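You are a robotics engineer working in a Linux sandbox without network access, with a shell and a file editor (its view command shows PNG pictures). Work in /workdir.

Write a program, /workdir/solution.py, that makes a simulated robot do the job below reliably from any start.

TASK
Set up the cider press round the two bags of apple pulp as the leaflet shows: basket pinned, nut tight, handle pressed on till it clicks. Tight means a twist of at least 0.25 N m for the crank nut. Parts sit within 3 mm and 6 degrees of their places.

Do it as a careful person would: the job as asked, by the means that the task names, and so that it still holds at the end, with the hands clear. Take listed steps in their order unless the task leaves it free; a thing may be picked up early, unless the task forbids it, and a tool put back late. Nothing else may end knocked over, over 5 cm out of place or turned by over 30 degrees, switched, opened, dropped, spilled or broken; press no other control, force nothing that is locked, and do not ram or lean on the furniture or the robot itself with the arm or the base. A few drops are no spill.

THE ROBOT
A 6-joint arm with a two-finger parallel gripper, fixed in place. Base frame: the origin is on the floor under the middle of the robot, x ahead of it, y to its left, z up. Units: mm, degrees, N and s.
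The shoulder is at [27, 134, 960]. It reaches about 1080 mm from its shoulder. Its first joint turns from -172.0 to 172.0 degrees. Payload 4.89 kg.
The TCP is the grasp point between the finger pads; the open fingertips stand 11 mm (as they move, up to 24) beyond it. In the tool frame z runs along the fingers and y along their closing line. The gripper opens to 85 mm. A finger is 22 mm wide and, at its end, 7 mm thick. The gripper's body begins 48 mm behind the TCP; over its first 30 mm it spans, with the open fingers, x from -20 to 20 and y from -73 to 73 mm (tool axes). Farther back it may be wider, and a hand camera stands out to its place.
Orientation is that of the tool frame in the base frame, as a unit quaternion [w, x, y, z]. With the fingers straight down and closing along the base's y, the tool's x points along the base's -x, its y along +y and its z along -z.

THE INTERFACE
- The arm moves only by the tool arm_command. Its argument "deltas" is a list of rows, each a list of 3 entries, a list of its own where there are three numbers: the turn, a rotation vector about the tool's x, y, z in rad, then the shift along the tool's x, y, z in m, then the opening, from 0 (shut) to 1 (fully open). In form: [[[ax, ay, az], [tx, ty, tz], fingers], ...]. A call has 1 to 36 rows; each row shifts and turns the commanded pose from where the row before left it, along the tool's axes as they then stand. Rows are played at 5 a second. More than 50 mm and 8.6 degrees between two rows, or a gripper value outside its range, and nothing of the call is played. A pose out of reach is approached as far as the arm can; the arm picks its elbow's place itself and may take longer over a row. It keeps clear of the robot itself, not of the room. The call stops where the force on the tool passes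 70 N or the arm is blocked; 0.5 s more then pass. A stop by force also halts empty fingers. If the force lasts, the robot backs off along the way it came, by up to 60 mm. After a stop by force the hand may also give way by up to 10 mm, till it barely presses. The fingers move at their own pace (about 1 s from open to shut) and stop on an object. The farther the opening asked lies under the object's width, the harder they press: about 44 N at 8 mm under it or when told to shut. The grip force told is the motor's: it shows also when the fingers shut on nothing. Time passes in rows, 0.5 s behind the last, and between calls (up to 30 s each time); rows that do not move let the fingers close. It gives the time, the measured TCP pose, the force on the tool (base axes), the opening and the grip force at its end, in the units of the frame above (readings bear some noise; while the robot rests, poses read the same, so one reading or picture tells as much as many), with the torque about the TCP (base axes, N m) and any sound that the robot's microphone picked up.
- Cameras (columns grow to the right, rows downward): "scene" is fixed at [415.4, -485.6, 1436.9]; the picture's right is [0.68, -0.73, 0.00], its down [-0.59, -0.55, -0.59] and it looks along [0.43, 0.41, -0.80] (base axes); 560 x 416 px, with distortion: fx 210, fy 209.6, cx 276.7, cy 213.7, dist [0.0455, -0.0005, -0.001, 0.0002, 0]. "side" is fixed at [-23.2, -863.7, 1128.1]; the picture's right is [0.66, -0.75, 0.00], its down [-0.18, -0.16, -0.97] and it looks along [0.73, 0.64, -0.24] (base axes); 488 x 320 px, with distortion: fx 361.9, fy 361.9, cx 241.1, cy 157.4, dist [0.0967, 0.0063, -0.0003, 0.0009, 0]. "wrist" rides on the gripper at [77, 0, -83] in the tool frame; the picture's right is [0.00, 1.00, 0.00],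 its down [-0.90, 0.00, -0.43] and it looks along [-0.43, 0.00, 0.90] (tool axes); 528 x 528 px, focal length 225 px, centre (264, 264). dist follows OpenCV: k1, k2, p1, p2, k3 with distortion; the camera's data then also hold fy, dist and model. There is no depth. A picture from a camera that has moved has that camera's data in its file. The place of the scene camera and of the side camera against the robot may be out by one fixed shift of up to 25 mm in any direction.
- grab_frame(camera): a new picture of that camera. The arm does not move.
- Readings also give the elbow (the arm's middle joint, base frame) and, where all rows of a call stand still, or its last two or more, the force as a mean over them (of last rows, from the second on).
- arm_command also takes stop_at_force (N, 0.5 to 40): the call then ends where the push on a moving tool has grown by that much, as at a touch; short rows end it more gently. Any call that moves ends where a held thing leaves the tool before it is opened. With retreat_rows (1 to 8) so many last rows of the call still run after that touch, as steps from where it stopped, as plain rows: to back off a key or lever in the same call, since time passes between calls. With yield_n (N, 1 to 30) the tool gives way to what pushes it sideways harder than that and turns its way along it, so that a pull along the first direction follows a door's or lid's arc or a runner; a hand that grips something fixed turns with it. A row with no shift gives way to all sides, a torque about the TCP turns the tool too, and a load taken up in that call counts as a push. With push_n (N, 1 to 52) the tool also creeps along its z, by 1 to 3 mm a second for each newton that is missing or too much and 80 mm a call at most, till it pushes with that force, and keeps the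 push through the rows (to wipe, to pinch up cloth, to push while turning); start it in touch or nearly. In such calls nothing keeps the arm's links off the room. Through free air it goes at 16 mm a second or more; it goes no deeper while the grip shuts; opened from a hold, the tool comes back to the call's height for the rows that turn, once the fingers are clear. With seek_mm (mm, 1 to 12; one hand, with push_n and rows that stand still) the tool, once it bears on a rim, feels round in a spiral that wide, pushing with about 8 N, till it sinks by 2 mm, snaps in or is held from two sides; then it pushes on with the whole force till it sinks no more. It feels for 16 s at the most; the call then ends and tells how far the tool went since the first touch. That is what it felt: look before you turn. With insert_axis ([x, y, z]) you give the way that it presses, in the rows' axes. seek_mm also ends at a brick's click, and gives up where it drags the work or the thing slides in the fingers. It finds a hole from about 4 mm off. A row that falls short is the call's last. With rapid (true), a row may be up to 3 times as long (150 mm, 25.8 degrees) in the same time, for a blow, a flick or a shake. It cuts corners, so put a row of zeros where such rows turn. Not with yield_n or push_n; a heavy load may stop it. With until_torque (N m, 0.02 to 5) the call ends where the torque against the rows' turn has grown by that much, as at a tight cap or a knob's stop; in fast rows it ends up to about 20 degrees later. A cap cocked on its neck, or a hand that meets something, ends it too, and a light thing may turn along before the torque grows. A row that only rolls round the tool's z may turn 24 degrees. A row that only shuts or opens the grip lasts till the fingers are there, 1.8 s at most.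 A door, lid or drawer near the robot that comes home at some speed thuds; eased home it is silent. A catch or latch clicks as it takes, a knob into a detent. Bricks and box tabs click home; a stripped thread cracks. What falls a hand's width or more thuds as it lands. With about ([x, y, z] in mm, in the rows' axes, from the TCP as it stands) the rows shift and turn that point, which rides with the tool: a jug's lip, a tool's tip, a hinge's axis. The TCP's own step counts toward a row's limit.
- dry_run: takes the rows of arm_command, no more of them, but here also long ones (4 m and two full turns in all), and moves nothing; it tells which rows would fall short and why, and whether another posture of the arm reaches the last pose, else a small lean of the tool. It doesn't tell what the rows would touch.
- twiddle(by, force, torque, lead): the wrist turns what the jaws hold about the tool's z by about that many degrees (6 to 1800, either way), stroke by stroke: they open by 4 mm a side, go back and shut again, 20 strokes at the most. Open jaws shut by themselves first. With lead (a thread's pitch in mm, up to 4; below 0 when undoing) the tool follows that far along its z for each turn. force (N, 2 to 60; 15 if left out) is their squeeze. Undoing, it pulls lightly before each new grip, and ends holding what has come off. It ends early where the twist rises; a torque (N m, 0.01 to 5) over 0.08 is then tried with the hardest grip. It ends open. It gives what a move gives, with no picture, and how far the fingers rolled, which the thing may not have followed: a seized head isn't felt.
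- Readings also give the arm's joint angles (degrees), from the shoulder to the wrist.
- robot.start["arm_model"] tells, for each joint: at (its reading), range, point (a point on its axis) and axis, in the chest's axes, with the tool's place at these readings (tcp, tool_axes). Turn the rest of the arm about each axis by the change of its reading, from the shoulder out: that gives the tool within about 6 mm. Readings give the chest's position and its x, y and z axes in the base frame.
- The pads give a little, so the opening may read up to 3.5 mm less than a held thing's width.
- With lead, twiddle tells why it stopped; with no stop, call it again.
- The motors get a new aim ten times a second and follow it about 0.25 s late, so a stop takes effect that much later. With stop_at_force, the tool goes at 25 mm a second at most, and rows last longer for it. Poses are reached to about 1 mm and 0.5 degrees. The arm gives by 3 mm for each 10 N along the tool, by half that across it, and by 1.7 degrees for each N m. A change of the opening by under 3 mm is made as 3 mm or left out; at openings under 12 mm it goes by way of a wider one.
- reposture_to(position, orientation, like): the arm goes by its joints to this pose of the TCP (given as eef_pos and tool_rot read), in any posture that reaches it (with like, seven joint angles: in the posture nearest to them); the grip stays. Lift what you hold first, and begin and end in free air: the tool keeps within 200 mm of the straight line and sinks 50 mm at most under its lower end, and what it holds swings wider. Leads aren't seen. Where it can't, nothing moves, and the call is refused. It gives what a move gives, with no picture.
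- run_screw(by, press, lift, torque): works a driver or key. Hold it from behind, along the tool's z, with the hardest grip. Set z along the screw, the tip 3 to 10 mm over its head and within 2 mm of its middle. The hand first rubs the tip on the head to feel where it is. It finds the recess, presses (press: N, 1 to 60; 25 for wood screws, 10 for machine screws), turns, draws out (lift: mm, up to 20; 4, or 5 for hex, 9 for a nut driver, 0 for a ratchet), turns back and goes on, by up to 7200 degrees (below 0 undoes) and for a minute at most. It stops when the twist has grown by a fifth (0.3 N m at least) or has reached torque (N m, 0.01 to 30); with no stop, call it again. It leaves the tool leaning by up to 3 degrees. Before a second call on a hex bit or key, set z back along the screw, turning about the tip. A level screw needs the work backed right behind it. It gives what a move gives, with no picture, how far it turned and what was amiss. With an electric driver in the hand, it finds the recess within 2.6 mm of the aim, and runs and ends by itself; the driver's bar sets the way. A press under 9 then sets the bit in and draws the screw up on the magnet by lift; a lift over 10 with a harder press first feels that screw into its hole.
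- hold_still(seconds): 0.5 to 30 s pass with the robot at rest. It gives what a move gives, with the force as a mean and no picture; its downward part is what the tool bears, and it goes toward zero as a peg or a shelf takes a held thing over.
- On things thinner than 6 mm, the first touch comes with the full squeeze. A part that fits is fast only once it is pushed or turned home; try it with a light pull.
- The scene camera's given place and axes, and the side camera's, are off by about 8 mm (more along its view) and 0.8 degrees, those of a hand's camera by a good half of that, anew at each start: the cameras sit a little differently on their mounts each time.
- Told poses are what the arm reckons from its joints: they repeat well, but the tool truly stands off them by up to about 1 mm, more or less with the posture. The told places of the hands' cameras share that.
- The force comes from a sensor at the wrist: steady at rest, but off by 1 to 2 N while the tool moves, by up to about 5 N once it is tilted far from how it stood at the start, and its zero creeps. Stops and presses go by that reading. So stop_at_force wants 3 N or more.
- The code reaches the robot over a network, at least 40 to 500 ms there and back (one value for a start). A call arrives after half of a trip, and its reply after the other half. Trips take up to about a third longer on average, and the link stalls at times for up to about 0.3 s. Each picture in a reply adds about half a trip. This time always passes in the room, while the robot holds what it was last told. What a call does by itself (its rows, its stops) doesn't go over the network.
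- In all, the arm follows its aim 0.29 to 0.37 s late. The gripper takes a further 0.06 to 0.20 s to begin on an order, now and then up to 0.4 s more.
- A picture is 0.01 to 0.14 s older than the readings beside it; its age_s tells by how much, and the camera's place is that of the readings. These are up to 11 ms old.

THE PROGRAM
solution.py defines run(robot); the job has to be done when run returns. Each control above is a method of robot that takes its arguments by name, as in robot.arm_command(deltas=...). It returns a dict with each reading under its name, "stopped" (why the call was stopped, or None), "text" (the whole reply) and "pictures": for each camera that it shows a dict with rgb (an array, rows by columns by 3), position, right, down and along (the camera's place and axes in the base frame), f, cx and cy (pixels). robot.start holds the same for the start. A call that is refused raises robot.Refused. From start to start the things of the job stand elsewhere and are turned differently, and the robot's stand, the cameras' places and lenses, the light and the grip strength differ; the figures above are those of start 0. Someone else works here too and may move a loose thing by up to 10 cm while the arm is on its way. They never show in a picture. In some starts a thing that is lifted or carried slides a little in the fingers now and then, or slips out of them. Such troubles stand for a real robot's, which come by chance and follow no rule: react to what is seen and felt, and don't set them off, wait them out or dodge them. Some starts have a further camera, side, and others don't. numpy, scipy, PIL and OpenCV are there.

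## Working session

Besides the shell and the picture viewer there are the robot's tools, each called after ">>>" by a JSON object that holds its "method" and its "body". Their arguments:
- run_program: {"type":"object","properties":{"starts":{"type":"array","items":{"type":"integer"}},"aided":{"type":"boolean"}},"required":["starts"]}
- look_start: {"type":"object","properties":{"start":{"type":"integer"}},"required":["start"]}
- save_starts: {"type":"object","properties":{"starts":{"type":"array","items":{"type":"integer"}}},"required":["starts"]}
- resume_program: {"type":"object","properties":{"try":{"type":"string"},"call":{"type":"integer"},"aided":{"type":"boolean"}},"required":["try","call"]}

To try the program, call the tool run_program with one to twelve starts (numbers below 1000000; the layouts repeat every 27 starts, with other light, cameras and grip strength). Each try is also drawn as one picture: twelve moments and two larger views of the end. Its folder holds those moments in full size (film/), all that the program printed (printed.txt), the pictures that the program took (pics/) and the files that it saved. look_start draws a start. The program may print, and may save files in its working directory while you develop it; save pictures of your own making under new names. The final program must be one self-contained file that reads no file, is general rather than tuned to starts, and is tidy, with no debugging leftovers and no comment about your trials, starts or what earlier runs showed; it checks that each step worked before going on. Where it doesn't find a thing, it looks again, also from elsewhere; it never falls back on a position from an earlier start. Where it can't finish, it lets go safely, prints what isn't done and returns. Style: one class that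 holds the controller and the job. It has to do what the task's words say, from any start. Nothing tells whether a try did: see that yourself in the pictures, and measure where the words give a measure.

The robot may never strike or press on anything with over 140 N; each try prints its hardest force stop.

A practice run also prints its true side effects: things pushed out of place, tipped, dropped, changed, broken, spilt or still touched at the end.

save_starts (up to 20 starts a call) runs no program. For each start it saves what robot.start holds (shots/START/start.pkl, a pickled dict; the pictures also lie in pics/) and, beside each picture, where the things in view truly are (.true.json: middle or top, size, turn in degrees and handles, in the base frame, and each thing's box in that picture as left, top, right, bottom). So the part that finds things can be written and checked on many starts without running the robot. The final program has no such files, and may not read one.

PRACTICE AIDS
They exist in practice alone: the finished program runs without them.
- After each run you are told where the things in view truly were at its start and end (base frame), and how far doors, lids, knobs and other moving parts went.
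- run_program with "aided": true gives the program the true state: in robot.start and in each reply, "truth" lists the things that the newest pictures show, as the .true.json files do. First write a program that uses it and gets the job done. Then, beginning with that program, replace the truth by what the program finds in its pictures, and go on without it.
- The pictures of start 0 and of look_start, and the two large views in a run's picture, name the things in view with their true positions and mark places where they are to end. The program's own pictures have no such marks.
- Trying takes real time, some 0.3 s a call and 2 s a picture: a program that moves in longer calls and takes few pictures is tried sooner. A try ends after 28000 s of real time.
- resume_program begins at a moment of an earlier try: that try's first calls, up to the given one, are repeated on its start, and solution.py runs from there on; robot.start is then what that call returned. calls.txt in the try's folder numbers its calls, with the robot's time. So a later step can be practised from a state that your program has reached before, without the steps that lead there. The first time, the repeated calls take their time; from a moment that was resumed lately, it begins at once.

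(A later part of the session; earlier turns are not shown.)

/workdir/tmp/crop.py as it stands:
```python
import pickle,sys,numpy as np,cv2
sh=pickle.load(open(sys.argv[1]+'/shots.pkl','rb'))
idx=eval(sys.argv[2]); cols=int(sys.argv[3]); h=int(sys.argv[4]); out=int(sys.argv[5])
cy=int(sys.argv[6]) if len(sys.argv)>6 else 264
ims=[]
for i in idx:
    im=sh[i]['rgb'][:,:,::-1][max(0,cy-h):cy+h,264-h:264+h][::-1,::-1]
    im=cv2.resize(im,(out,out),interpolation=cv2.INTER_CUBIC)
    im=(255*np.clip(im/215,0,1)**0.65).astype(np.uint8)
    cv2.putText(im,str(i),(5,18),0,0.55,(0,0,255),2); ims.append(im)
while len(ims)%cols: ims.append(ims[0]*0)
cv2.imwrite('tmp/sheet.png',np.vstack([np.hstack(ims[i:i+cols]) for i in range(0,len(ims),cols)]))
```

```bash
cd /workdir; cat > dev/base.py <<'E'
import numpy as np, cv2, json, pickle
from scipy.spatial.transform import Rotation as Rot

def unit(v):
    v=np.asarray(v,float); return v/np.linalg.norm(v)
def rz(a): return Rot.from_euler('z',a,degrees=True).as_matrix()
def ry(a): return Rot.from_euler('y',a,degrees=True).as_matrix()
def rx(a): return Rot.from_euler('x',a,degrees=True).as_matrix()
def down(yaw,lean=0):
    return rz(yaw)@np.diag([-1.,1,-1])@ry(-lean)
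CAM=np.array([77.,0,-83]); CAMR=np.array([[0,1,0],[-.9018,0,-.432],[-.432,0,.9018]]).T
def wrist(p,z):
    c=p-242*z-np.array([60,0,960.])
    q1=np.arctan2(c[1],c[0])-np.arcsin(134/np.hypot(c[0],c[1]))
    n=np.array([-np.sin(q1),np.cos(q1),0]); e=np.array([np.cos(q1),np.sin(q1),0])
    a=unit(np.cross(z,n)); w=c-100*a
    return a,np.hypot(w@e,w[2])
def roll(p,R):
    a,d=wrist(p,R[:,2]); return np.degrees(np.arctan2(a@R[:,1],-a@R[:,0]))
def ok(p,R): return wrist(p,R[:,2])[1]<811 and abs(roll(p,R))<172

class Dev:
    def __init__(s,robot):
        s.r=robot; s.take(robot.start); s.cp,s.cR=s.p.copy(),s.R.copy(); s.open=robot.start['opening']/85.2; s.open=min(1.,s.open); s.shots=[]; s.v=True
    def take(s,o):
        s.o=o; s.p=np.array(o['eef_pos'],float); q=o['tool_rot']; s.R=Rot.from_quat([q[1],q[2],q[3],q[0]]).as_matrix(); return o
    def path(s,p0,R0,p1,R1,step,ang):
        r0,r1=roll(p0,R0),roll(p1,R1); z0,z1=R0[:,2],R1[:,2]
        n=int(max(1,np.ceil(np.linalg.norm(p1-p0)/step),np.ceil(Rot.from_matrix(R0.T@R1).magnitude()*57.3/ang)))
        while True:
            out=[(p0,R0)]
            for t in np.arange(1,n+1)/n:
                p=p0+(p1-p0)*t; z=unit(z0+(z1-z0)*t); a,d=wrist(p,z)
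                out.append((p,np.array([-a,np.cross(z,-a),z]).T@rz(r0+(r1-r0)*t)))
            m=max(Rot.from_matrix(a[1].T@b[1]).magnitude()*57.3 for a,b in zip(out,out[1:]))
            if m<=ang+.01: return out[1:]
            n=max(n+1,int(n*m/ang))
    def via(s,way,step=45,ang=8,**k):
        poses=[]; p,R=s.cp,s.cR
        for p1,R1 in way:
            p1=np.array(p1,float); R1=R if R1 is None else R1
            poses+=s.path(p,R,p1,R1,step,ang); p,R=p1,R1
        while poses:
            rows=[]
            for p,R in poses[:36]:
                rows.append([list(Rot.from_matrix(s.cR.T@R).as_rotvec()),list(s.cR.T@(p-s.cp)/1000),s.open]); s.cp,s.cR=p,R
            poses=poses[36:]
            s.take(s.r.arm_command(deltas=rows,**k))
            if s.o['stopped']: break
        e=Rot.from_matrix(s.R.T@R).magnitude()
        if s.v or s.o['stopped']: print('go',np.round(p,1),'err',np.round(s.p-p,1),round(np.degrees(e),2),s.o['stopped'],s.o['contact_force'],s.o['joint angles'][-1],'t',s.o['time'])
        if s.o['stopped']: s.cp,s.cR=s.p.copy(),s.R.copy()
        return s.o
    def go(s,p,R=None,**k): return s.via([(p,R)],**k)
    def grip(s,mm,n=1):
        s.open=float(np.clip(mm/85,0,1))
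        s.take(s.r.arm_command(deltas=[[[0,0,0],[0,0,0],s.open]]*n))
        print('grip',mm,s.o['opening'],s.o['finger_force'],s.o['contact_force'],s.o['wrist_torque'])
    def snap(s,tag='',cam='wrist'):
        o=s.r.grab_frame(camera=cam); s.take(o)
        pic=dict(o['pictures'][cam]); pic['tag']=tag; pic['p']=s.p.copy(); pic['R']=s.R.copy(); pic['truth']=o.get('truth'); pic['opening']=o['opening']
        s.shots.append(pic); return pic
    def camlook(s,target,dist,yaw,elev):
        R=down(yaw,90-elev-25.6)
        return np.array(target)-R@CAMR[:,2]*dist-R@CAM,R
    def save(s):
        pickle.dump(s.shots,open('shots.pkl','wb'))
E
cat > dev/e3.py <<'E'
def run(robot):
    d=Dev(robot)
    T={}
    for t in robot.start['truth']: T.setdefault(t['name'],[]).append(t)
    sc=robot.start['pictures']['side']; print(sc['position'],sc['along'])
    al=sc['along']; yaw=np.degrees(np.arctan2(al[1],al[0]))
    P=sc['position']+al*420+[0,0,-40]; P[2]=max(P[2],960)
    print(P,yaw)
    for y in (yaw+90,yaw):
        if abs(roll(P,down(y)))>170: y+=180
        d.go(P,down(y))
        for o in (85,40,15):
            d.grip(o); d.snap('g%d'%o,'side'); d.snap('w%d'%o)
    print(d.o['text'])
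    P=np.array([500,-250,950.]); d.go(P,down(0))
    for dx in (.3,.3,.3,.3,-.3,-.3,-.3,1,1,-1,0,0):
        P=P+[dx,0,0]; d.go(P)
    d.grip(85)
    d.v=False
    for name in ['drain grid','apple pulp bag','black basket half','red basket half','pressing board','press block','thrust plate','crank nut','crank handle','basket pin','press pan']:
        t=min(T[name],key=lambda t:np.hypot(*t['centre'][:2])); c=np.array(t['centre']); top=t['foot_top_z'][1]
        for yaw,elev in [(0,88),(0,50),(90,55),(-90,55),(-150,70),(150,70),(45,35),(-45,35)]:
            tgt=c.copy()
            if name=='press pan': tgt[2]=800
            dist=135
            while True:
                p,R=d.camlook(tgt,dist,yaw,elev)
                need=935 if name=='press pan' and elev>40 else max(min(top,830)+32,835 if 'half' in name or 'bag' in name else 0,860 if elev<40 else 0)
                if p[2]>=need: break
                dist+=4
            up=np.array([p[0],p[1],950])
            if not (ok(p,R) and ok(up,R)): continue
            d.via([([d.cp[0],d.cp[1],950],None),(up,R),(p,R)]); d.snap(name)
    d.via([([d.cp[0],d.cp[1],950],None)])
    d.save()
E
cat dev/base.py dev/e3.py > solution.py; python3 -c "
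exec(open('dev/base.py').read())
d=Dev.__new__(Dev); p,R=d.camlook([993,-110,875],170,0,35); print(p,R@CAMR[:,2])
p=np.array([600,100,900.]); print(roll(p,down(30)), d.path(p,down(30),p,down(40),45,8)[-1][1]-down(40))"
```

```text
[ 961.58804187 -110.          937.99917557] [ 0.81906137  0.         -0.57359019]
-33.63124441335006 [[0.00000000e+00 0.00000000e+00 0.00000000e+00]
 [0.00000000e+00 1.11022302e-16 0.00000000e+00]
 [0.00000000e+00 0.00000000e+00 0.00000000e+00]]
```

>>> {"method": "run_program", "body": {"starts": [9], "aided": true}}

```text
start 9: the program crashed; ended at 5 s after 3 calls; force stops 0; side effects: none; picture: runs/006_start9/film.png
truly, at the start (base frame, mm): press pan middle [687.0, -50.0, 820.0], turned -90.0 degrees; drain grid middle [763.0, -276.0, 746.0], turned 103.0 degrees; apple pulp bag middle [624.0, 417.0, 761.0], turned 17.0 degrees; apple pulp bag middle [525.0, -433.0, 761.0], turned 68.0 degrees; black basket half middle [790.0, 200.0, 770.0], turned -180.0 degrees; red basket half middle [519.0, 191.0, 770.0], turned 150.0 degrees; basket pin middle [852.0, -18.0, 743.0], turned -64.0 degrees; basket pin middle [510.0, 353.0, 743.0], turned 46.0 degrees; pressing board middle [478.0, -221.0, 750.0], turned 103.0 degrees; pressing board middle [641.0, -221.0, 750.0], turned 86.0 degrees; press block middle [528.0, -46.0, 747.0], turned -178.0 degrees; press block middle [606.0, -328.0, 747.0], turned 104.0 degrees; thrust plate middle [680.0, 295.0, 745.0], turned -90.0 degrees; crank nut middle [716.0, -476.0, 750.0], turned -45.0 degrees; crank handle middle [544.0, 69.0, 746.0], turned -63.0 degrees
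truly, at the end (base frame, mm): press pan middle [687.0, -50.0, 820.0], turned -90.0 degrees; drain grid middle [763.0, -276.0, 746.0], turned 103.0 degrees; apple pulp bag middle [624.0, 417.0, 761.0], turned 17.0 degrees; apple pulp bag middle [525.0, -433.0, 761.0], turned 68.0 degrees; black basket half middle [790.0, 200.0, 770.0], turned -180.0 degrees; red basket half middle [519.0, 191.0, 770.0], turned 150.0 degrees; basket pin middle [852.0, -18.0, 743.0], turned -64.0 degrees; basket pin middle [510.0, 353.0, 743.0], turned 46.0 degrees; pressing board middle [478.0, -221.0, 750.0], turned 103.0 degrees; pressing board middle [641.0, -221.0, 750.0], turned 86.0 degrees; press block middle [528.0, -46.0, 747.0], turned -178.0 degrees; press block middle [606.0, -328.0, 747.0], turned 104.0 degrees; thrust plate middle [680.0, 295.0, 745.0], turned -90.0 degrees; crank nut middle [716.0, -476.0, 750.0], turned -45.0 degrees; crank handle middle [544.0, 69.0, 746.0], turned -63.0 degrees
[ -12.1  636.5 1234.7] [ 0.6862 -0.6091 -0.3977]
[ 276.104  380.678 1027.666] -41.59360871813671
go [ 276.1  380.7 1027.7] err [-0.1  0.1 -0.4] 0.36 None [0.0, -0.6, 0.1] -5.6 t 3.7
grip 85 85.3 0.1 [0.2, -0.7, 0.0] [0.09, 0.04, 0.0]
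Traceback (most recent call last):
  File "solution.py", line 80, in run
    d.grip(o); d.snap('g%d'%o,'side'); d.snap('w%d'%o)
               ~~~~~~^^^^^^^^^^^^^^^^
  File "solution.py", line 60, in snap
    o=s.r.grab_frame(camera=cam); s.take(o)
                                  ~~~~~~^^^
  File "solution.py", line 26, in take
    s.o=o; s.p=np.array(o['eef_pos'],float); q=o['tool_rot']; s.R=Rot.from_quat([q[1],q[2],q[3],q[0]]).as_matrix(); return o
                        ~^^^^^^^^^^^
KeyError: 'eef_pos'
```

```bash
cd /workdir; sed -i "s/o=s.r.grab_frame(camera=cam); s.take(o)/o=s.r.grab_frame(camera=cam)/; s/pic\['opening'\]=o\['opening'\]/pic['opening']=s.o['opening']/" dev/base.py; cat dev/base.py dev/e3.py > solution.py
```

```text
(no output)
```

>>> {"method": "run_program", "body": {"starts": [9], "aided": true}}

```text
start 9: the program ran to its end; ended at 501 s after 211 calls; force stops 0; side effects: none; picture: runs/007_start9/film.png
truly, at the start (base frame, mm): press pan middle [687.0, -50.0, 820.0], turned -90.0 degrees; drain grid middle [763.0, -276.0, 746.0], turned 103.0 degrees; apple pulp bag middle [624.0, 417.0, 761.0], turned 17.0 degrees; apple pulp bag middle [525.0, -433.0, 761.0], turned 68.0 degrees; black basket half middle [790.0, 200.0, 770.0], turned -180.0 degrees; red basket half middle [519.0, 191.0, 770.0], turned 150.0 degrees; basket pin middle [852.0, -18.0, 743.0], turned -64.0 degrees; basket pin middle [510.0, 353.0, 743.0], turned 46.0 degrees; pressing board middle [478.0, -221.0, 750.0], turned 103.0 degrees; pressing board middle [641.0, -221.0, 750.0], turned 86.0 degrees; press block middle [528.0, -46.0, 747.0], turned -178.0 degrees; press block middle [606.0, -328.0, 747.0], turned 104.0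 degrees; thrust plate middle [680.0, 295.0, 745.0], turned -90.0 degrees; crank nut middle [716.0, -476.0, 750.0], turned -45.0 degrees; crank handle middle [544.0, 69.0, 746.0], turned -63.0 degrees
truly, at the end (base frame, mm): press pan middle [687.0, -50.0, 820.0], turned -90.0 degrees; drain grid middle [763.0, -276.0, 746.0], turned 103.0 degrees; apple pulp bag middle [624.0, 417.0, 761.0], turned 17.0 degrees; apple pulp bag middle [540.0, -502.0, 761.0], turned 67.0 degrees; black basket half middle [790.0, 200.0, 770.0], turned -180.0 degrees; red basket half middle [519.0, 191.0, 770.0], turned 150.0 degrees; basket pin middle [852.0, -18.0, 743.0], turned -64.0 degrees; basket pin middle [510.0, 353.0, 743.0], turned 46.0 degrees; pressing board middle [478.0, -221.0, 750.0], turned 103.0 degrees; pressing board middle [641.0, -221.0, 750.0], turned 86.0 degrees; press block middle [528.0, -46.0, 747.0], turned -178.0 degrees; press block middle [606.0, -328.0, 747.0], turned 104.0 degrees; thrust plate middle [680.0, 295.0, 745.0], turned -90.0 degrees; crank nut middle [716.0, -476.0, 750.0], turned -45.0 degrees; crank handle middle [544.0, 69.0, 746.0], turned -63.0 degrees; leaflet middle [1020.0, -7.0, 868.0], turned -83.0 degrees
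[ -12.1  636.5 1234.7] [ 0.6862 -0.6091 -0.3977]
[ 276.104  380.678 1027.666] -41.59360871813671
go [ 276.1  380.7 1027.7] err [ 0.2 -0.2 -0.5] 0.26 None [0.3, -0.9, -0.2] -5.7 t 3.7
grip 85 85.3 0.1 [0.3, -0.8, -0.1] [0.12, 0.04, -0.01]
grip 40 40.5 0.1 [0.1, -1.0, 0.0] [0.15, 0.02, -0.01]
grip 15 14.3 0.0 [0.2, -0.6, 0.0] [0.1, 0.03, 0.0]
go [ 276.1  380.7 1027.7] err [-0.  -0.3 -0.6] 0.28 None [-0.3, -0.1, -0.4] 84.1 t 12.9
grip 85 85.3 0.0 [0.2, 0.0, -0.1] [0.0, 0.03, 0.0]
grip 40 40.5 0.0 [0.2, -0.2, -0.1] [0.03, 0.03, -0.01]
grip 15 14.3 0.0 [0.2, -0.1, -0.1] [0.02, 0.03, 0.0]
time: 19.2
eef_pos: [276.1, 380.3, 1027.1]
tool_rot: [-0.001, 0.354, 0.935, -0.002]
contact_force: [0.2, -0.1, -0.1]
mean force: [0.1, -0.05, -0.2]
wrist_torque: [0.02, 0.03, 0.0]
opening: 14.3
finger_force: 0.0
joint angles: [42.6, -7.9, 0.0, 114.4, 106.2, 90.0, 84.1]
elbow: [12.1, -33.9, 1380.8]
joints allow a turn about the tool's z of: [90.0, -260.0]
chest position: [0.1, 0.1, 959.9]
chest axes: [[1.0, 0.0, 0.0], [0.0, 1.0, 0.0], [0.0, 0.0, 1.0]]
go [ 500. -250.  950.] err [-0.6 -0.8 -0.5] 0.43 None [0.0, -0.9, -0.1] -44.7 t 23.6
go [ 500.3 -250.   950. ] err [-0.7 -0.3 -0.4] 0.38 None [-0.1, -0.4, 0.0] -44.6 t 24.6
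go [ 500.6 -250.   950. ] err [-1.  -0.3 -0.4] 0.38 None [-0.1, -0.4, -0.2] -44.6 t 25.7
go [ 500.9 -250.   950. ] err [-0.1 -0.1 -0.5] 0.38 None [-0.1, -0.1, 0.3] -44.5 t 26.7
go [ 501.2 -250.   950. ] err [-0.4 -0.1 -0.5] 0.38 None [-0.1, 0.1, -0.2] -44.5 t 27.8
go [ 500.9 -250.   950. ] err [-0.1 -0.1 -0.5] 0.38 None [-0.1, -0.1, 0.0] -44.5 t 28.8
go [ 500.6 -250.   950. ] err [ 0.2 -0.1 -0.5] 0.38 None [-0.1, -0.1, 0.0] -44.5 t 29.8
go [ 500.3 -250.   950. ] err [-0.7 -0.3 -0.5] 0.38 None [-0.2, -0.3, -0.3] -44.6 t 30.9
go [ 501.3 -250.   950. ] err [-0.4 -0.3 -0.5] 0.38 None [0.0, -0.2, 0.1] -44.5 t 31.9
go [ 502.3 -250.   950. ] err [-0.6 -0.4 -0.6] 0.38 None [0.0, -0.3, -0.4] -44.4 t 32.9
go [ 501.3 -250.   950. ] err [-0.7 -0.4 -0.4] 0.38 None [0.0, -0.1, -0.3] -44.5 t 34.0
go [ 501.3 -250.   950. ] err [-0.7 -0.4 -0.5] 0.38 None [-0.1, -0.4, -0.4] -44.5 t 35.0
go [ 501.3 -250.   950. ] err [-0.7 -0.4 -0.5] 0.38 None [0.1, 0.0, -0.1] -44.5 t 36.0
grip 85 85.3 0.0 [-0.1, -0.4, 0.0] [0.06, -0.02, 0.0]
```

```bash
cd /workdir; python3 - <<'E'
import pickle,numpy as np,cv2
exec(open('dev/base.py').read())
sh=pickle.load(open('runs/007_start9/shots.pkl','rb'))
print([(i,s['tag'][-6:]) for i,s in enumerate(sh) if i>11 and s['tag']!=sh[i-1]['tag']],len(sh))
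def proj(c,X):
    X=(X-c['position'])@np.array([c['right'],c['down'],c['along']]).T
    K=np.array([[c['f'],0,c['cx']],[0,c.get('fy',c['f']),c['cy']],[0,0,1]])
    return cv2.projectPoints(X,np.zeros(3),np.zeros(3),K,np.array(c.get('dist',np.zeros(5)),float))[0][:,0]
ims=[]
for i in (0,2,4,6,8,10):
    s=sh[i]; u,w=np.meshgrid(np.arange(-120,120,.5),np.arange(-190,50,.5))
    ax=s['R'][:,1] if i<6 else s['R'][:,0]
    if i>=6 and abs(ax@s['along'])>.5: ax=s['R'][:,1]
    if i<6 and abs(ax@s['along'])>.5: ax=s['R'][:,0]
    X=s['p']+u[...,None]*ax+w[...,None]*s['R'][:,2]
    m=proj(s,X.reshape(-1,3)).reshape(*u.shape,2).astype(np.float32)
    im=cv2.remap(s['rgb'][:,:,::-1],m[...,0],m[...,1],cv2.INTER_CUBIC)
    im=(255*np.clip(im/215,0,1)**0.5).astype(np.uint8)
    for k in range(0,480,40):
        im[k,::4]=(0,0,255); im[::4,k]=(0,0,255)
    cv2.circle(im,(240,380),3,(0,255,0),-1); ims.append(im)
cv2.imwrite('tmp/s1.png',np.vstack([np.hstack(ims[:3]),np.hstack(ims[3:])]))
for s in sh[1:12:2]+sh[12:20]:
    print(np.round(s['R'].T@(s['position']-s['p']),2),np.round(s['R'].T@s['along'],4),np.round(s['R'].T@s['right'],4))
E
```

```text
[(12, 'n grid'), (18, 'lp bag'), (26, 't half'), (33, 't half'), (41, ' board'), (49, ' block'), (57, ' plate'), (65, 'nk nut'), (72, 'handle'), (80, 'et pin'), (87, 'ss pan')] 95
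[ 76.39   0.23 -82.88] [-4.294e-01 -3.000e-04  9.030e-01] [-0.000e+00  9.999e-01  4.000e-04]
[ 76.47   0.17 -82.88] [-4.293e-01 -2.000e-04  9.030e-01] [-0.000e+00  9.999e-01  3.000e-04]
[ 76.39   0.23 -82.88] [-4.294e-01 -3.000e-04  9.030e-01] [-1.e-04  1.e+00  3.e-04]
[ 76.92   0.54 -82.87] [-0.43   -0.0013  0.9028] [-6.e-04  1.e+00  1.e-03]
[ 76.92   0.54 -82.87] [-0.43   -0.0013  0.9028] [-6.e-04  1.e+00  1.e-03]
[ 76.92   0.54 -82.87] [-0.43   -0.0013  0.9028] [-6.e-04  1.e+00  1.e-03]
[ 76.85  -0.26 -82.85] [-4.293e-01  6.000e-04  9.032e-01] [ 2.e-04  1.e+00 -7.e-04]
[ 7.669e+01  3.000e-02 -8.285e+01] [-4.296e-01  4.000e-04  9.031e-01] [ 6.e-04  1.e+00 -0.e+00]
[ 76.86   0.31 -83.07] [-4.287e-01  5.000e-04  9.034e-01] [ 0.0013  1.     -0.    ]
[ 77.01   0.21 -82.79] [-4.310e-01 -1.000e-04  9.023e-01] [9.e-04 1.e+00 6.e-04]
[ 76.62  -0.13 -82.9 ] [-4.295e-01 -8.000e-04  9.030e-01] [-8.e-04  1.e+00  6.e-04]
[ 76.71   0.53 -82.77] [-4.288e-01 -5.000e-04  9.034e-01] [5.e-04 1.e+00 8.e-04]
[ 76.96   0.22 -82.82] [-4.317e-01 -8.000e-04  9.020e-01] [3.e-04 1.e+00 1.e-03]
[ 76.7    0.2  -82.31] [-4.300e-01 -3.000e-04  9.028e-01] [1.e-03 1.e+00 8.e-04]
```

View /workdir/tmp/s1.png

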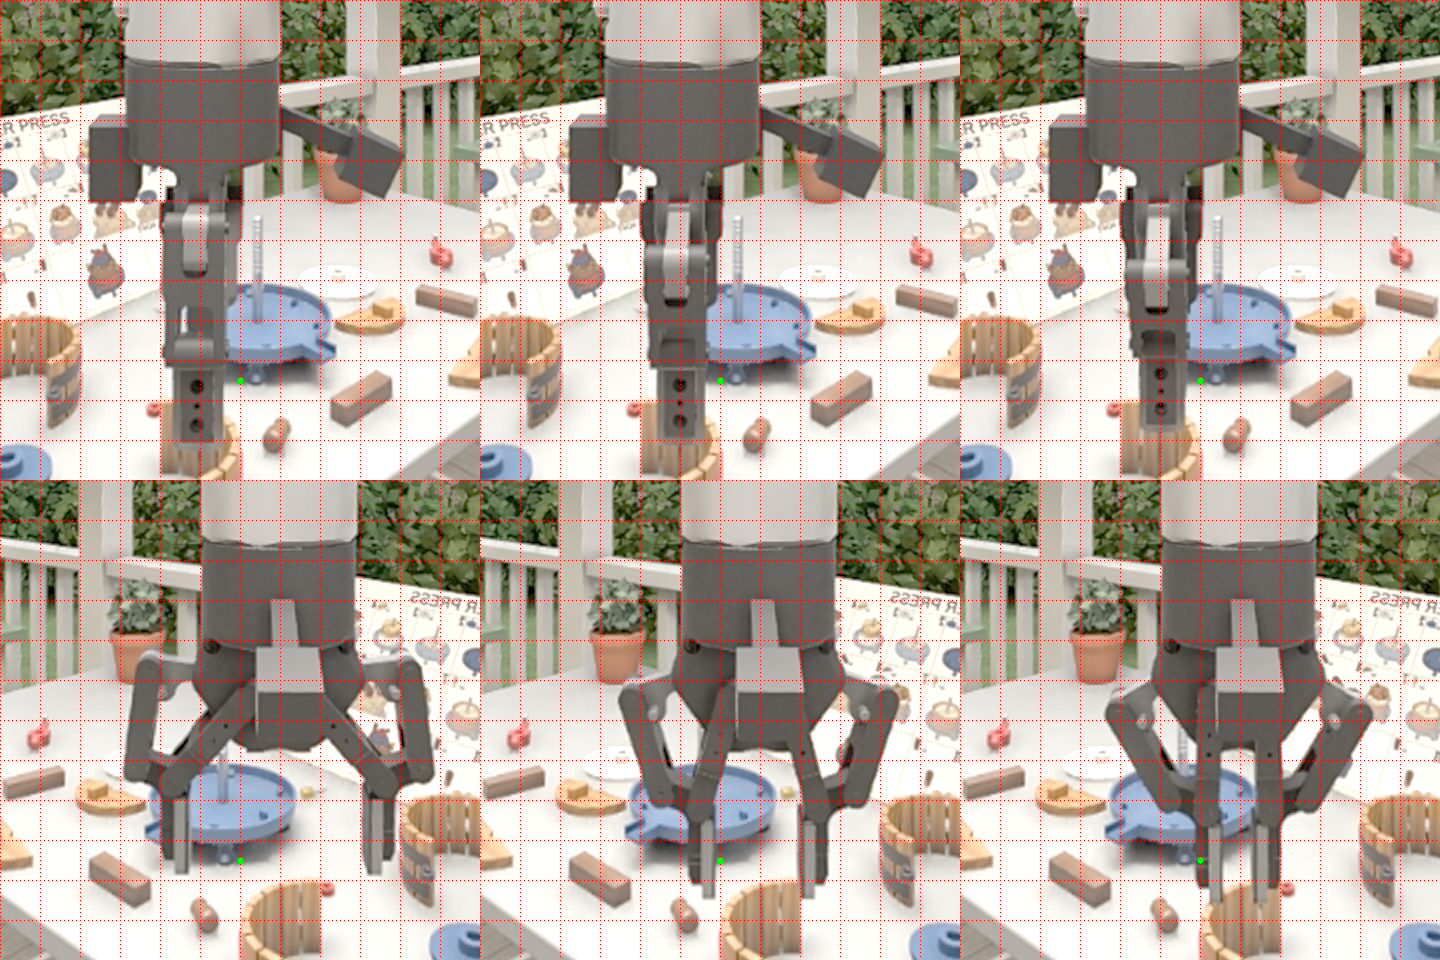

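```bash
cd /workdir; python3 tmp/crop.py runs/007_start9 "[12,13,17,57,58,63,18,19,24,41,42,47,26,27,28,31,32,39,93,94]" 5 150 400; cp tmp/sheet.png tmp/s1.png
```

```text
(no output)
```

View /workdir/tmp/s1.png

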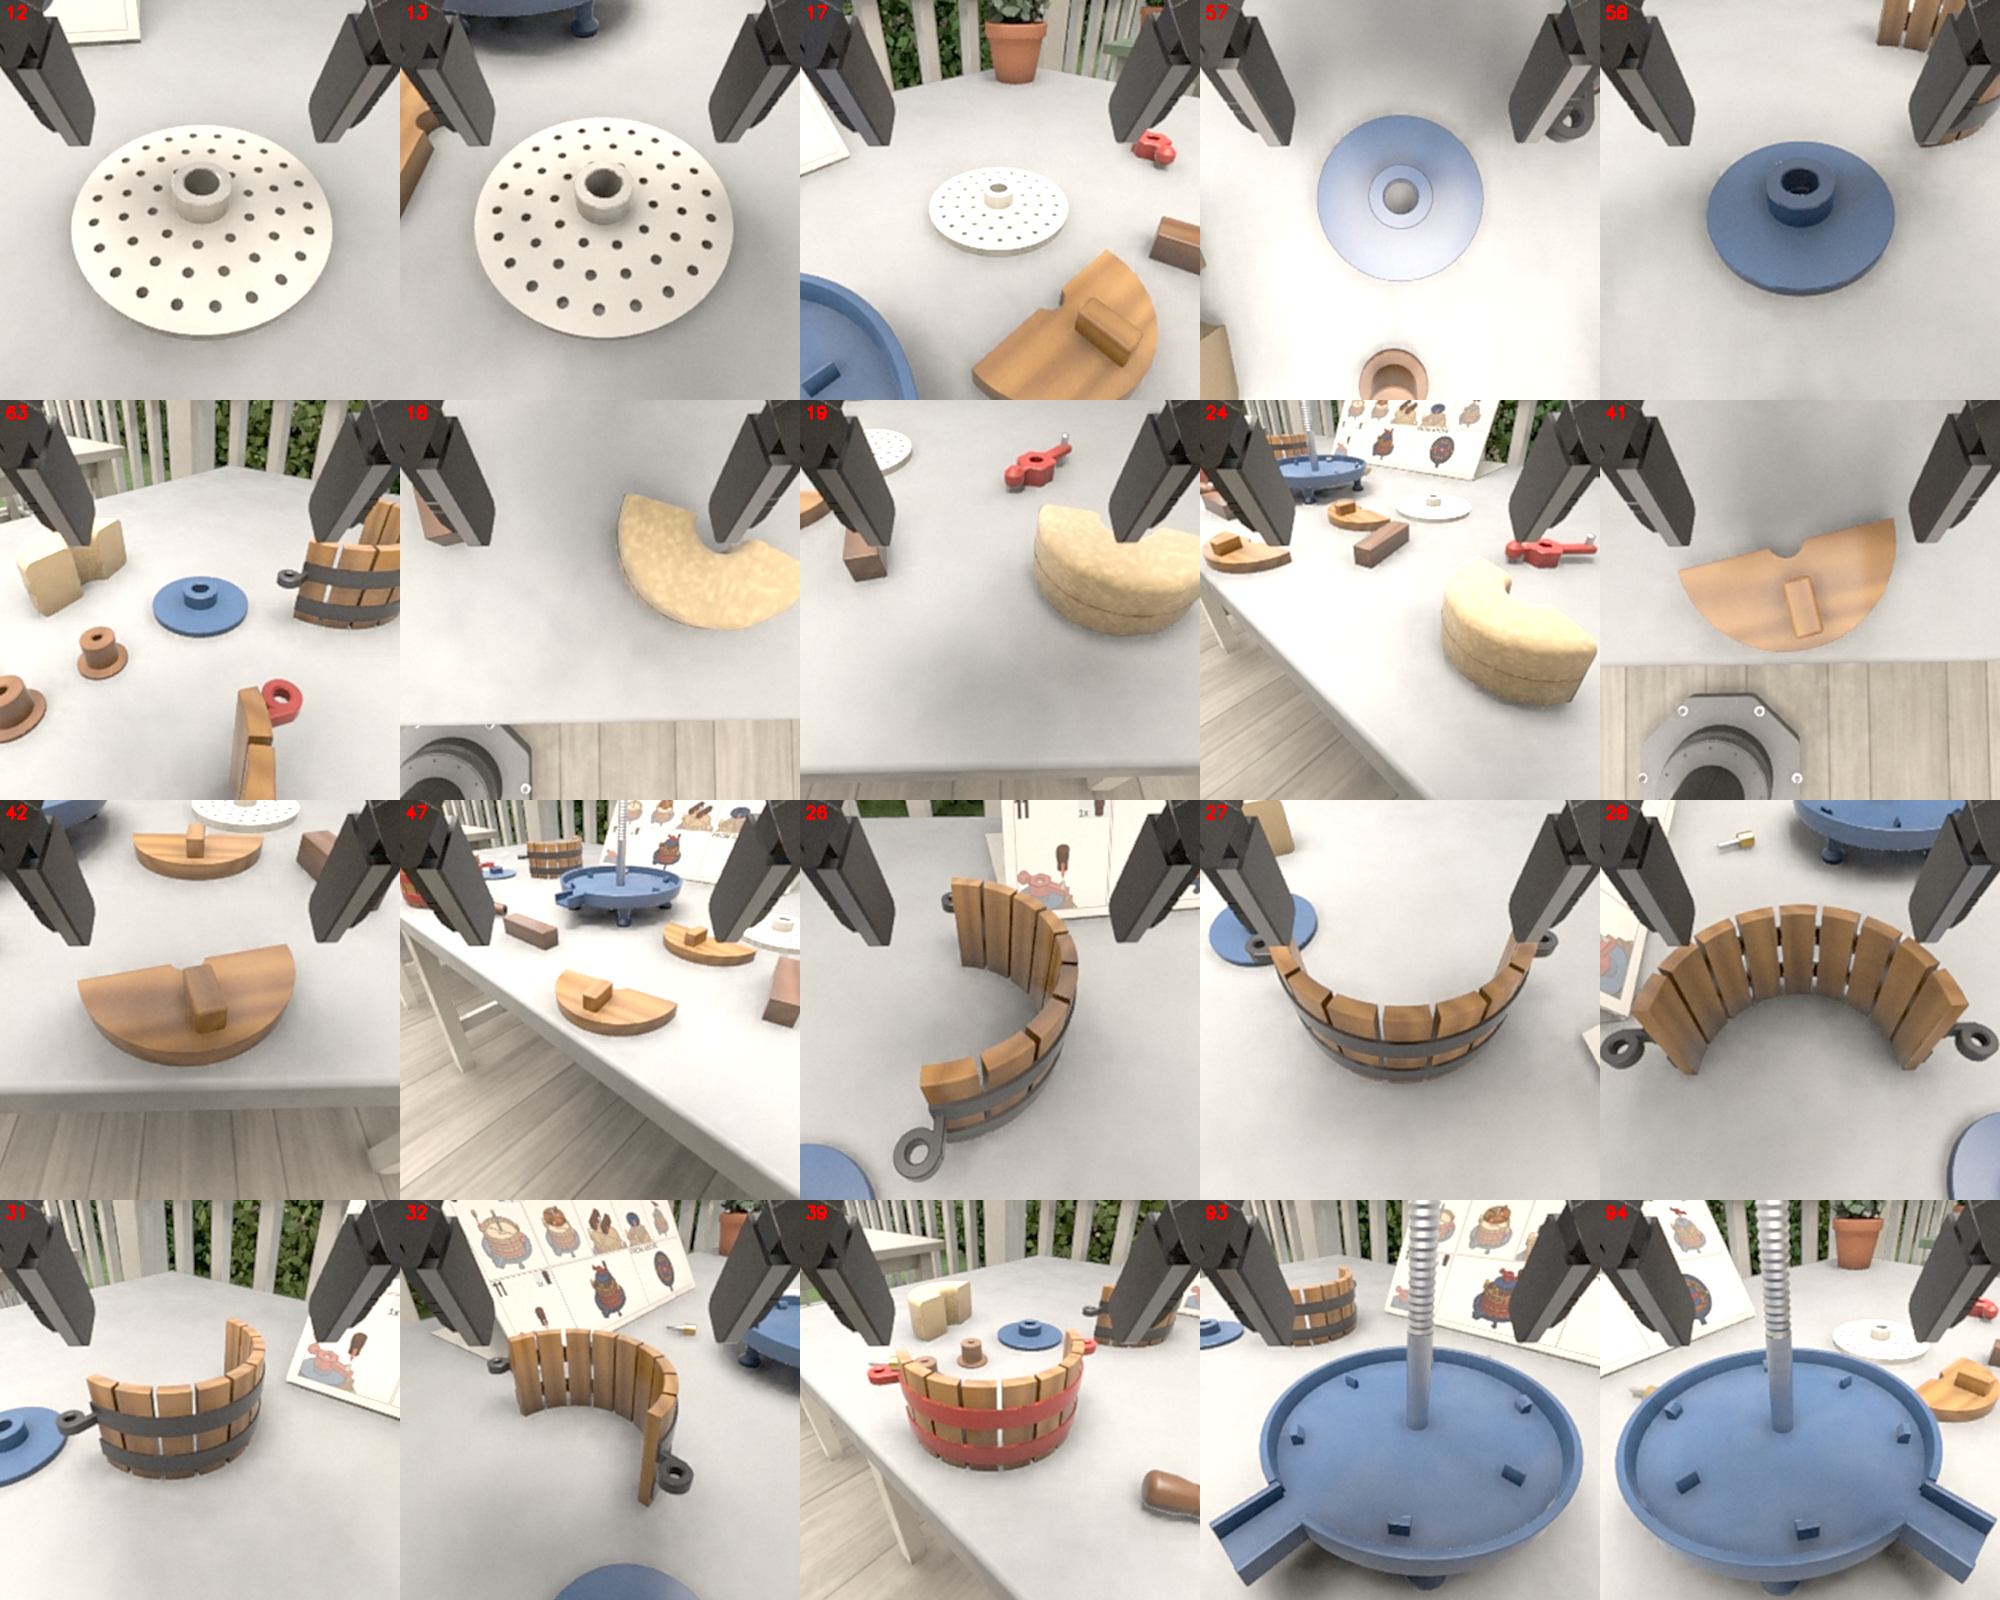

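```bash
cd /workdir; cat > dev/geo.py <<'E'
import numpy as np, cv2
from scipy.spatial.transform import Rotation

def unit(v):
    v = np.asarray(v, float)
    return v / np.linalg.norm(v, axis=-1, keepdims=True)

def frame(rot=np.eye(3), pos=(0, 0, 0)):
    T = np.eye(4)
    T[:3, :3], T[:3, 3] = rot, pos
    return T

def shift(x, y, z):
    return frame(pos=(x, y, z))

def turn(axis, degrees):
    c, s = np.cos(np.radians(degrees)), np.sin(np.radians(degrees))
    i, j = {"x": (1, 2), "y": (2, 0), "z": (0, 1)}[axis]
    T = np.eye(4)
    T[i, i], T[i, j], T[j, i], T[j, j] = c, -s, s, c
    return T

def twist(v):
    return frame(Rotation.from_rotvec(v[3:]).as_matrix(), v[:3])

def inv(T):
    return frame(T[:3, :3].T, -T[:3, :3].T @ T[:3, 3])

def apply(T, points):
    return np.asarray(points, float) @ T[:3, :3].T + T[:3, 3]

def loft(rings, closed):
    """Triangles of the solid through a row of cross-sections."""
    rings = np.asarray(rings, float)
    n, m = rings.shape[:2]
    faces = []
    for i in range(n if closed else n - 1):
        for j in range(m):
            a, b = i * m + j, i * m + (j + 1) % m
            c, d = (i + 1) % n * m + j, (i + 1) % n * m + (j + 1) % m
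            faces += [(a, c, d), (a, d, b)]
    if not closed:
        for j in range(1, m - 1):
            last = (n - 1) * m
            faces += [(0, j, j + 1), (last, last + j + 1, last + j)]
    V, F = rings.reshape(-1, 3), np.array(faces)
    if np.einsum("ij,ij", V[F[:, 0]], np.cross(V[F[:, 1]], V[F[:, 2]])) < 0:
        F = F[:, ::-1]
    return V, F

def lathe(profile, n=32, arc=None, at=np.eye(4)):
    r, z = np.array(profile, float).T
    a = np.radians(np.linspace(*arc, n + 1) if arc else np.arange(n) * 360 / n)[:, None]
    return loft(apply(at, np.stack([r * np.cos(a), r * np.sin(a), z + 0 * a], -1)), not arc)

def tube(r0, r1, z0, z1, n=32, arc=None, at=np.eye(4)):
    return lathe([(r0, z0), (r1, z0), (r1, z1), (r0, z1)], n, arc, at)

def prism(outline, z0, z1, at=np.eye(4)):
    return loft([apply(at, [(x, y, z) for x, y in outline]) for z in (z0, z1)], False)

def box(x0, x1, y0, y1, z0, z1, at=np.eye(4)):
    return prism([(x0, y0), (x1, y0), (x1, y1), (x0, y1)], z0, z1, at)

def half_disc(profile, gap, n=24):
    """A turned profile, cut off along y = gap."""
    r, z = np.array(profile, float).T
    a0 = np.arcsin(gap / r)
    a = a0 + (np.pi - 2 * a0) * np.linspace(0, 1, n + 1)[:, None]
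    return loft(np.stack([r * np.cos(a), r * np.sin(a), z + 0 * a], -1), False)

class Shape:
    def __init__(self, solids, like=None, spacing=2.5):
        starts = np.cumsum([0] + [len(V) for V, _ in solids])
        self.V = V = np.vstack([V for V, _ in solids])
        if like is not None:
            self.points = V[like.ends[:,0]]*(1-like.t)+V[like.ends[:,1]]*like.t
            return
        F = np.vstack([F + s for (_, F), s in zip(solids, starts)])
        N = np.cross(V[F[:, 1]] - V[F[:, 0]], V[F[:, 2]] - V[F[:, 0]])
        keep = np.linalg.norm(N, axis=1) > 1e-6
        self.F, self.N = F[keep], unit(N[keep])
        sides = {}
        for k, face in enumerate(self.F.tolist()):
            for a, b in zip(face, face[1:] + face[:1]):
                sides.setdefault((min(a, b), max(a, b)), []).append(k)
        rows = []
        for (a, b), faces in sides.items():
            if len(faces) == 2 and self.N[faces[0]] @ self.N[faces[1]] < 0.9995:
                n = max(1, round(np.linalg.norm(V[a] - V[b]) / spacing))
                rows += [(a, b, *faces, (i + 0.5) / n) for i in range(n)]
        rows = np.array(rows)
        a, b, left, right = rows[:, :4].astype(int).T
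        self.ends=np.c_[a,b]; self.t=rows[:,4:]
        self.points = V[a] + (V[b] - V[a]) * rows[:, 4:]
        self.tangents = unit(V[b] - V[a])
        self.left, self.right = self.N[left], self.N[right]
        self.crease = np.sum(self.left * self.right, 1) < 0.6

def gripper_solids(opening):
    h = opening / 2
    tip = np.sqrt(57.15 ** 2 - (h - 5.4) ** 2) - 32.4
    knee = np.interp(opening, [0, 40, 85], [-73, -78, -95]), np.interp(opening, [0, 40, 85], [65, 70, 71])
    side = frame(np.array([[0, 0, 1], [1, 0, 0], [0, 1, 0]]))
    solids = [tube(0, 39, -250, -98, 16), prism([(-30,-48),(30,-48),(44,-75),(38,-98),(-38,-98),(-44,-75)], -18, 18, side), box(-58, -36, -25, 25, -124, -80)]
    for s in (-1, 1):
        solids.append(box(-11, 11, s * h, s * (h + 7.5), tip - 38, tip))
        solids.append(prism([(s * (h + 1), tip - 38), (s * (h + 12), tip - 34), (s * (h + 31), tip - 44), (s * (h + 33), tip - 56),
                             (s * knee[1], knee[0] + 8), (s * knee[1], knee[0] - 6), (s * 30, -92), (s * 30, -48), (s*(h+3), tip-50)], -15, 15, side))
        solids.append(prism([(s * (h + 1), tip - 42), (s * (h + 13), tip - 46), (s * 20, -80), (s * 7, -74)], -19.5, 19.5, side))
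    return solids

class Picture:
    def __init__(self, data, opening):
        self.rgb = data["rgb"]
        self.soft = cv2.GaussianBlur(self.rgb.astype(np.float32), (0, 0), 0.7)
        self.f, self.centre = data["f"], np.array([data["cx"], data["cy"]]) - 0.5
        U, _, Vt = np.linalg.svd(np.array([data["right"], data["down"], data["along"]]).T)
        self.told = frame(U @ Vt, data["position"])
        self.opening = opening
        self.mount(np.eye(4))

    def mount(self, correction):
        self.pose = self.told @ correction
        self.view = inv(self.pose)
        mask = np.zeros(self.rgb.shape[:2], np.uint8)
        for V, F in gripper_solids(self.opening):
            X = apply(inv(CAMERA @ correction), V)
            X[:, 2] = np.maximum(X[:, 2], 5)
            for tri in self.pixels(X)[F]:
                cv2.fillConvexPoly(mask, np.round(tri).astype(np.int32), 1)
        self.hand = cv2.dilate(mask, np.ones((7, 7), np.uint8)) > 0

    def pixels(self, X):
        return X[..., :2] / X[..., 2:] * self.f + self.centre

CAMERA = frame(np.array([[0, -.9029, -.4298], [1, 0, 0], [0, -.4298, .9029]]), (76.8, 0, -82.8))

def hidden(X, others):
    """Which points (camera frame) lie behind the triangles of the placed shapes."""
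    out = np.zeros(len(X), bool)
    if not len(X):
        return out
    uv = X[:, :2] / X[:, 2:]
    lo, hi = uv.min(0), uv.max(0)
    for shape, T in others:
        V = apply(T, shape.V)
        tri = V[shape.F]
        tri = tri[(np.sum(shape.N @ T[:3, :3].T * tri[:, 0], 1) < -1e-3) & (tri[:, :, 2].min(1) > 5)]
        t = tri[..., :2] / tri[..., 2:]
        tri = tri[((t.max(1) > lo) & (t.min(1) < hi)).all(1)]
        if len(tri):
            w = (np.linalg.inv(tri.transpose(0, 2, 1)).transpose(1, 0, 2).astype(np.float32) @ X.T.astype(np.float32))
            out |= ((w.min(0) > 0) & (w.sum(0) > 1 + 1.0 / X[:, 2])).any(0)
    return out

def visible_edges(pic, shape, pose, scene):
    T = pic.view @ pose
    eye = inv(T)[:3, 3] - shape.points
    a, b = np.sum(shape.left * eye, 1) > 0, np.sum(shape.right * eye, 1) > 0
    X = apply(T, shape.points)
    idx = np.flatnonzero(((a != b) | (shape.crease & a)) & (X[:, 2] > 20))
    uv = np.round(pic.pixels(X[idx])).astype(int)
    inside = ((uv > 5) & (uv < np.array(pic.hand.shape[::-1]) - 6)).all(1)
    idx, uv = idx[inside], uv[inside]
    idx = idx[~pic.hand[uv[:, 1], uv[:, 0]]]
    idx = idx[~hidden(X[idx], [(shape, T)] + [(s, pic.view @ P) for s, P in scene])]
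    return idx

def match_edges(pic, X, D, reach):
    """For edge points X with directions D (camera frame): image normals, the matched edge points and their weights."""
    uv = pic.pixels(X)
    along = pic.pixels(X + D * 0.1) - uv
    along /= np.linalg.norm(along, axis=1, keepdims=True) + 1e-9
    normal = along[:, ::-1] * (1, -1)
    steps = np.arange(-reach - 1.5, reach + 1.6, 0.5)
    line = uv[:, None] + normal[:, None] * steps[:, None]
    profile = sum(cv2.remap(pic.soft, (line + along[:, None] * k).astype(np.float32), None, cv2.INTER_LINEAR, borderMode=cv2.BORDER_REPLICATE) for k in (-1.2, 0, 1.2)) / 3
    slope = np.linalg.norm(profile[:, 2:] - profile[:, :-2], axis=2)
    mid = slope[:, 1:-1]
    peak = (mid >= slope[:, :-2]) & (mid > slope[:, 2:])
    merit = peak * np.minimum(mid, 25) * np.exp(-0.5 * (steps[2:-2] / (0.7 * reach)) ** 2)
    k, rows = merit.argmax(1), np.arange(len(X))
    l, m, r = slope[rows, k], slope[rows, k + 1], slope[rows, k + 2]
    offset = steps[k + 2] + 0.25 * (r - l) / np.maximum(2 * m - l - r, 1e-3) * peak[rows, k]
    weight = np.clip((m - 3) / 12, 0, 1) * peak[rows, k]
    return normal, uv + normal * offset[:, None], weight
E
cat > dev/models.py <<'E'
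from geo import *
def m_pan(p):
    s=[tube(p['ri'],p['ro'],p['zb'],p['zr'],56,(-81,261)), tube(0,p['ri'],p['zb'],p['zf'],56),
       lathe([(0,p['zf']),(p['rs'],p['zf']),(p['rs'],p['zs']-2),(p['rs']-1.5,p['zs']),(0,p['zs'])],24),
       box(-p['si'],p['si'],-p['sl'],-p['ri']+1,p['zb'],p['zf']-.01)]
    for k in (-1,1):
        s.append(box(k*p['si'],k*p['so'],-p['sl'],-p['ro']+1,p['zb'],p['zw']))
        s.append(box(k*p['b0'],k*p['b1'],-p['bw'],p['bw'],p['zf'],p['zf']+p['bh']))
    for a in (p['la'],180-p['la'],180+p['la'],-p['la']):
        s.append(prism([(p['l0'],p['zf']),(p['l1'],p['zf']),(p['l1'],p['zf']+p['lh']),(p['l2'],p['zf']+p['lh']),(p['l0'],p['zf']+p['l3'])],-p['lw'],p['lw'],turn('z',a)@turn('x',90)))
    return s
def m_grid(p): return [lathe([(p['h'],0),(p['r'],0),(p['r'],p['t']),(p['hub'],p['t']),(p['hub'],p['z']),(p['h'],p['z'])],40)]
def m_bag(p):
    c=p['c']; return [half_disc([(p['ri'],0),(p['r']-c,0),(p['r']-c*.3,c*.3),(p['r'],c),(p['r'],p['z']-c),(p['r']-c*.3,p['z']-c*.3),(p['r']-c,p['z']),(p['ri'],p['z'])],p['g'])]
def m_board(p): return [half_disc([(p['ri'],0),(p['r'],0),(p['r'],p['t']),(p['ri'],p['t'])],p['g']),box(-p['w'],p['w'],p['y0'],p['y1'],p['t'],p['z'])]
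def m_block(p): return [box(-p['w'],p['w'],-p['l'],p['l'],0,p['z'])]
def m_half(p):
    s=[tube(p['ri'],p['ro'],0,p['z'],2,(90+k*p['da']-p['wa'],90+k*p['da']+p['wa'])) for k in range(-4,5)]
    s+=[tube(p['ro'],p['rh'],p[a],p[b],24,(p['ha'],180-p['ha'])) for a,b in (('h0','h1'),('h2','h3'))]
    s+=[tube(p['e0'],p['e1'],p['z0'],p['z1'],20,at=shift(k*p['ex'],0,0)) for k in (-1,1)]
    return s
def m_pin(p): return [lathe([(0,0),(1.2,0),(p['rs'],p['tp']),(p['rs'],p['zs']),(p['r'],p['zs']),(p['r'],p['z']-1),(p['r']-1,p['z']),(0,p['z'])],20)]
def m_handle(p): return [lathe([(p['h'],0),(p['r0'],0),(p['r1'],p['z1']),(p['r2'],p['z2']),(p['r3'],p['z3']),(p['r4'],p['z']-2.5),(p['r5'],p['z']),(0,p['z']),(0,12),(p['h'],12)],20)]
def m_nut(p):
    a=np.radians(np.arange(48)*7.5); r=p['rf']+(p['rl']-p['rf'])*(0.5-0.5*np.cos(6*a))**p['pw']
    hub=loft([[(q*np.cos(b),q*np.sin(b),z) for q,z in ((p['h'],0),(R,0),(R,p['z']),(p['h'],p['z']))] for b,R in zip(a,r)],True)
    ball=[(p['br']*np.sin(t),p['bz']-p['br']*np.cos(t)) for t in np.radians(np.arange(0,181,22.5))]
    return [hub,box(16,p['al'],-p['aw'],p['aw'],p['a0'],p['a1']),tube(0,p['pr'],p['a1'],p['pz'],16,at=shift(p['px'],0,0)),lathe(ball,16,at=shift(-p['bx'],0,0)),box(-p['bx']+8,-16,-p['cw'],p['cw'],p['a0'],p['a1'])]
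def m_stand(p): return [lathe([(p['h'],0),(p['r'],0),(p['r'],p['t']),(p['hub'],p['t']),(p['hub'],p['z']),(p['h'],p['z'])],24)]
HALF=dict(ri=60.,ro=68.,z=70.,da=19.6,wa=8.8,rh=70.,h0=8.,h1=20.,h2=42.,h3=54.,ha=4.,e0=4.,e1=9.,ex=81.5)
MODELS={
'press pan':(m_pan,dict(ri=89.5,ro=93.5,zb=22.,zr=38.,zf=27.,rs=7.,zs=171.,si=11.,so=14.,sl=120.,zw=36.,b0=62.,b1=74.,bw=1.5,bh=7.,la=52.,l0=70.,l1=76.,l2=73.,l3=3.,lh=7.,lw=4.)),
'drain grid':(m_grid,dict(h=8.,r=58.5,t=6.,hub=13.,z=22.)),
'thrust plate':(m_grid,dict(h=8.,r=42.,t=6.,hub=15.,z=20.)),
'apple pulp bag':(m_bag,dict(ri=16.,r=56.5,z=52.,g=2.5,c=5.)),
'pressing board':(m_board,dict(ri=10.,r=58.,t=14.,g=2.,w=7.,y0=20.,y1=48.,z=30.)),
'press block':(m_block,dict(w=12.,l=42.,z=24.)),
'black basket half':(m_half,dict(HALF,z0=42.,z1=48.)),
'red basket half':(m_half,dict(HALF,z0=49.,z1=55.)),
'basket pin':(m_pin,dict(rs=3.,tp=4.,zs=23.,r=7.5,z=39.)),
'crank handle':(m_handle,dict(h=3.5,r0=9.,r1=9.,z1=12.,r2=11.,z2=22.,r3=11.5,z3=30.,r4=10.,r5=6.,z=38.)),
'crank nut':(m_nut,dict(rf=17.5,rl=20.,pw=1.5,h=7.,z=22.,al=57.,aw=7.,a0=10.,a1=19.,pr=3.7,pz=31.,px=48.,bx=31.,br=10.,bz=15.,cw=5.)),
}
E
cat > dev/measure.py <<'E'
import sys,pickle,json,os; sys.path.insert(0,'dev')
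from models import *
np.set_printoptions(precision=2,suppress=True,linewidth=170)
def load(run):
    sh=[s for s in pickle.load(open(run+'/shots.pkl','rb')) if s['rgb'].shape[0]==528 and s['tag'] in MODELS]
    return sh,[Picture(s,85) for s in sh]
def truth_pose(t,shape,flip=0):
    c=(shape.V.min(0)+shape.V.max(0))/2
    return shift(*t['centre'])@turn('z',t['yaw']+flip)@(turn('y',t['tilt']) if t['tilt']>30 else np.eye(4))@shift(*-c)
def draw(pic,shape,pose,scene=(),k=3,size=None):
    idx=visible_edges(pic,shape,pose,scene); uv=pic.pixels(apply(pic.view@pose,shape.points[idx]))
    c=(uv.min(0)+uv.max(0))/2; h=(uv.max(0)-uv.min(0)).max()/2+8; size=size or 400; k=size/2/h
    M=np.array([[k,0,size/2-k*c[0]],[0,k,size/2-k*c[1]]])
    im=cv2.warpAffine(pic.rgb[:,:,::-1],M,(size,size),flags=cv2.INTER_CUBIC)
    for u in uv@M[:,:2].T+M[:,2]: cv2.circle(im,tuple(np.round(u*16).astype(int)),16,(0,255,0),-1,cv2.LINE_AA,4)
    return im[::-1,::-1]
def sheet(ims,cols,name='tmp/s1.png'):
    ims=list(ims)
    while len(ims)%cols: ims.append(ims[0]*0)
    cv2.imwrite(name,np.vstack([np.hstack(ims[i:i+cols]) for i in range(0,len(ims),cols)]))
if __name__=='__main__':
    sh,pics=load('runs/007_start9'); ims=[]
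    for name,(fn,p) in MODELS.items():
        S=Shape(fn(p)); I=[i for i,s in enumerate(sh) if s['tag']==name]
        t=min([t for t in sh[I[0]]['truth'] if t['name']==name],key=lambda t:np.linalg.norm(t['centre']-sh[I[0]]['p']))
        ims.append(draw(pics[I[1]],S,truth_pose(t,S),size=330))
    sheet(ims,4)
E
python3 dev/measure.py
```

```text
(no output)
```

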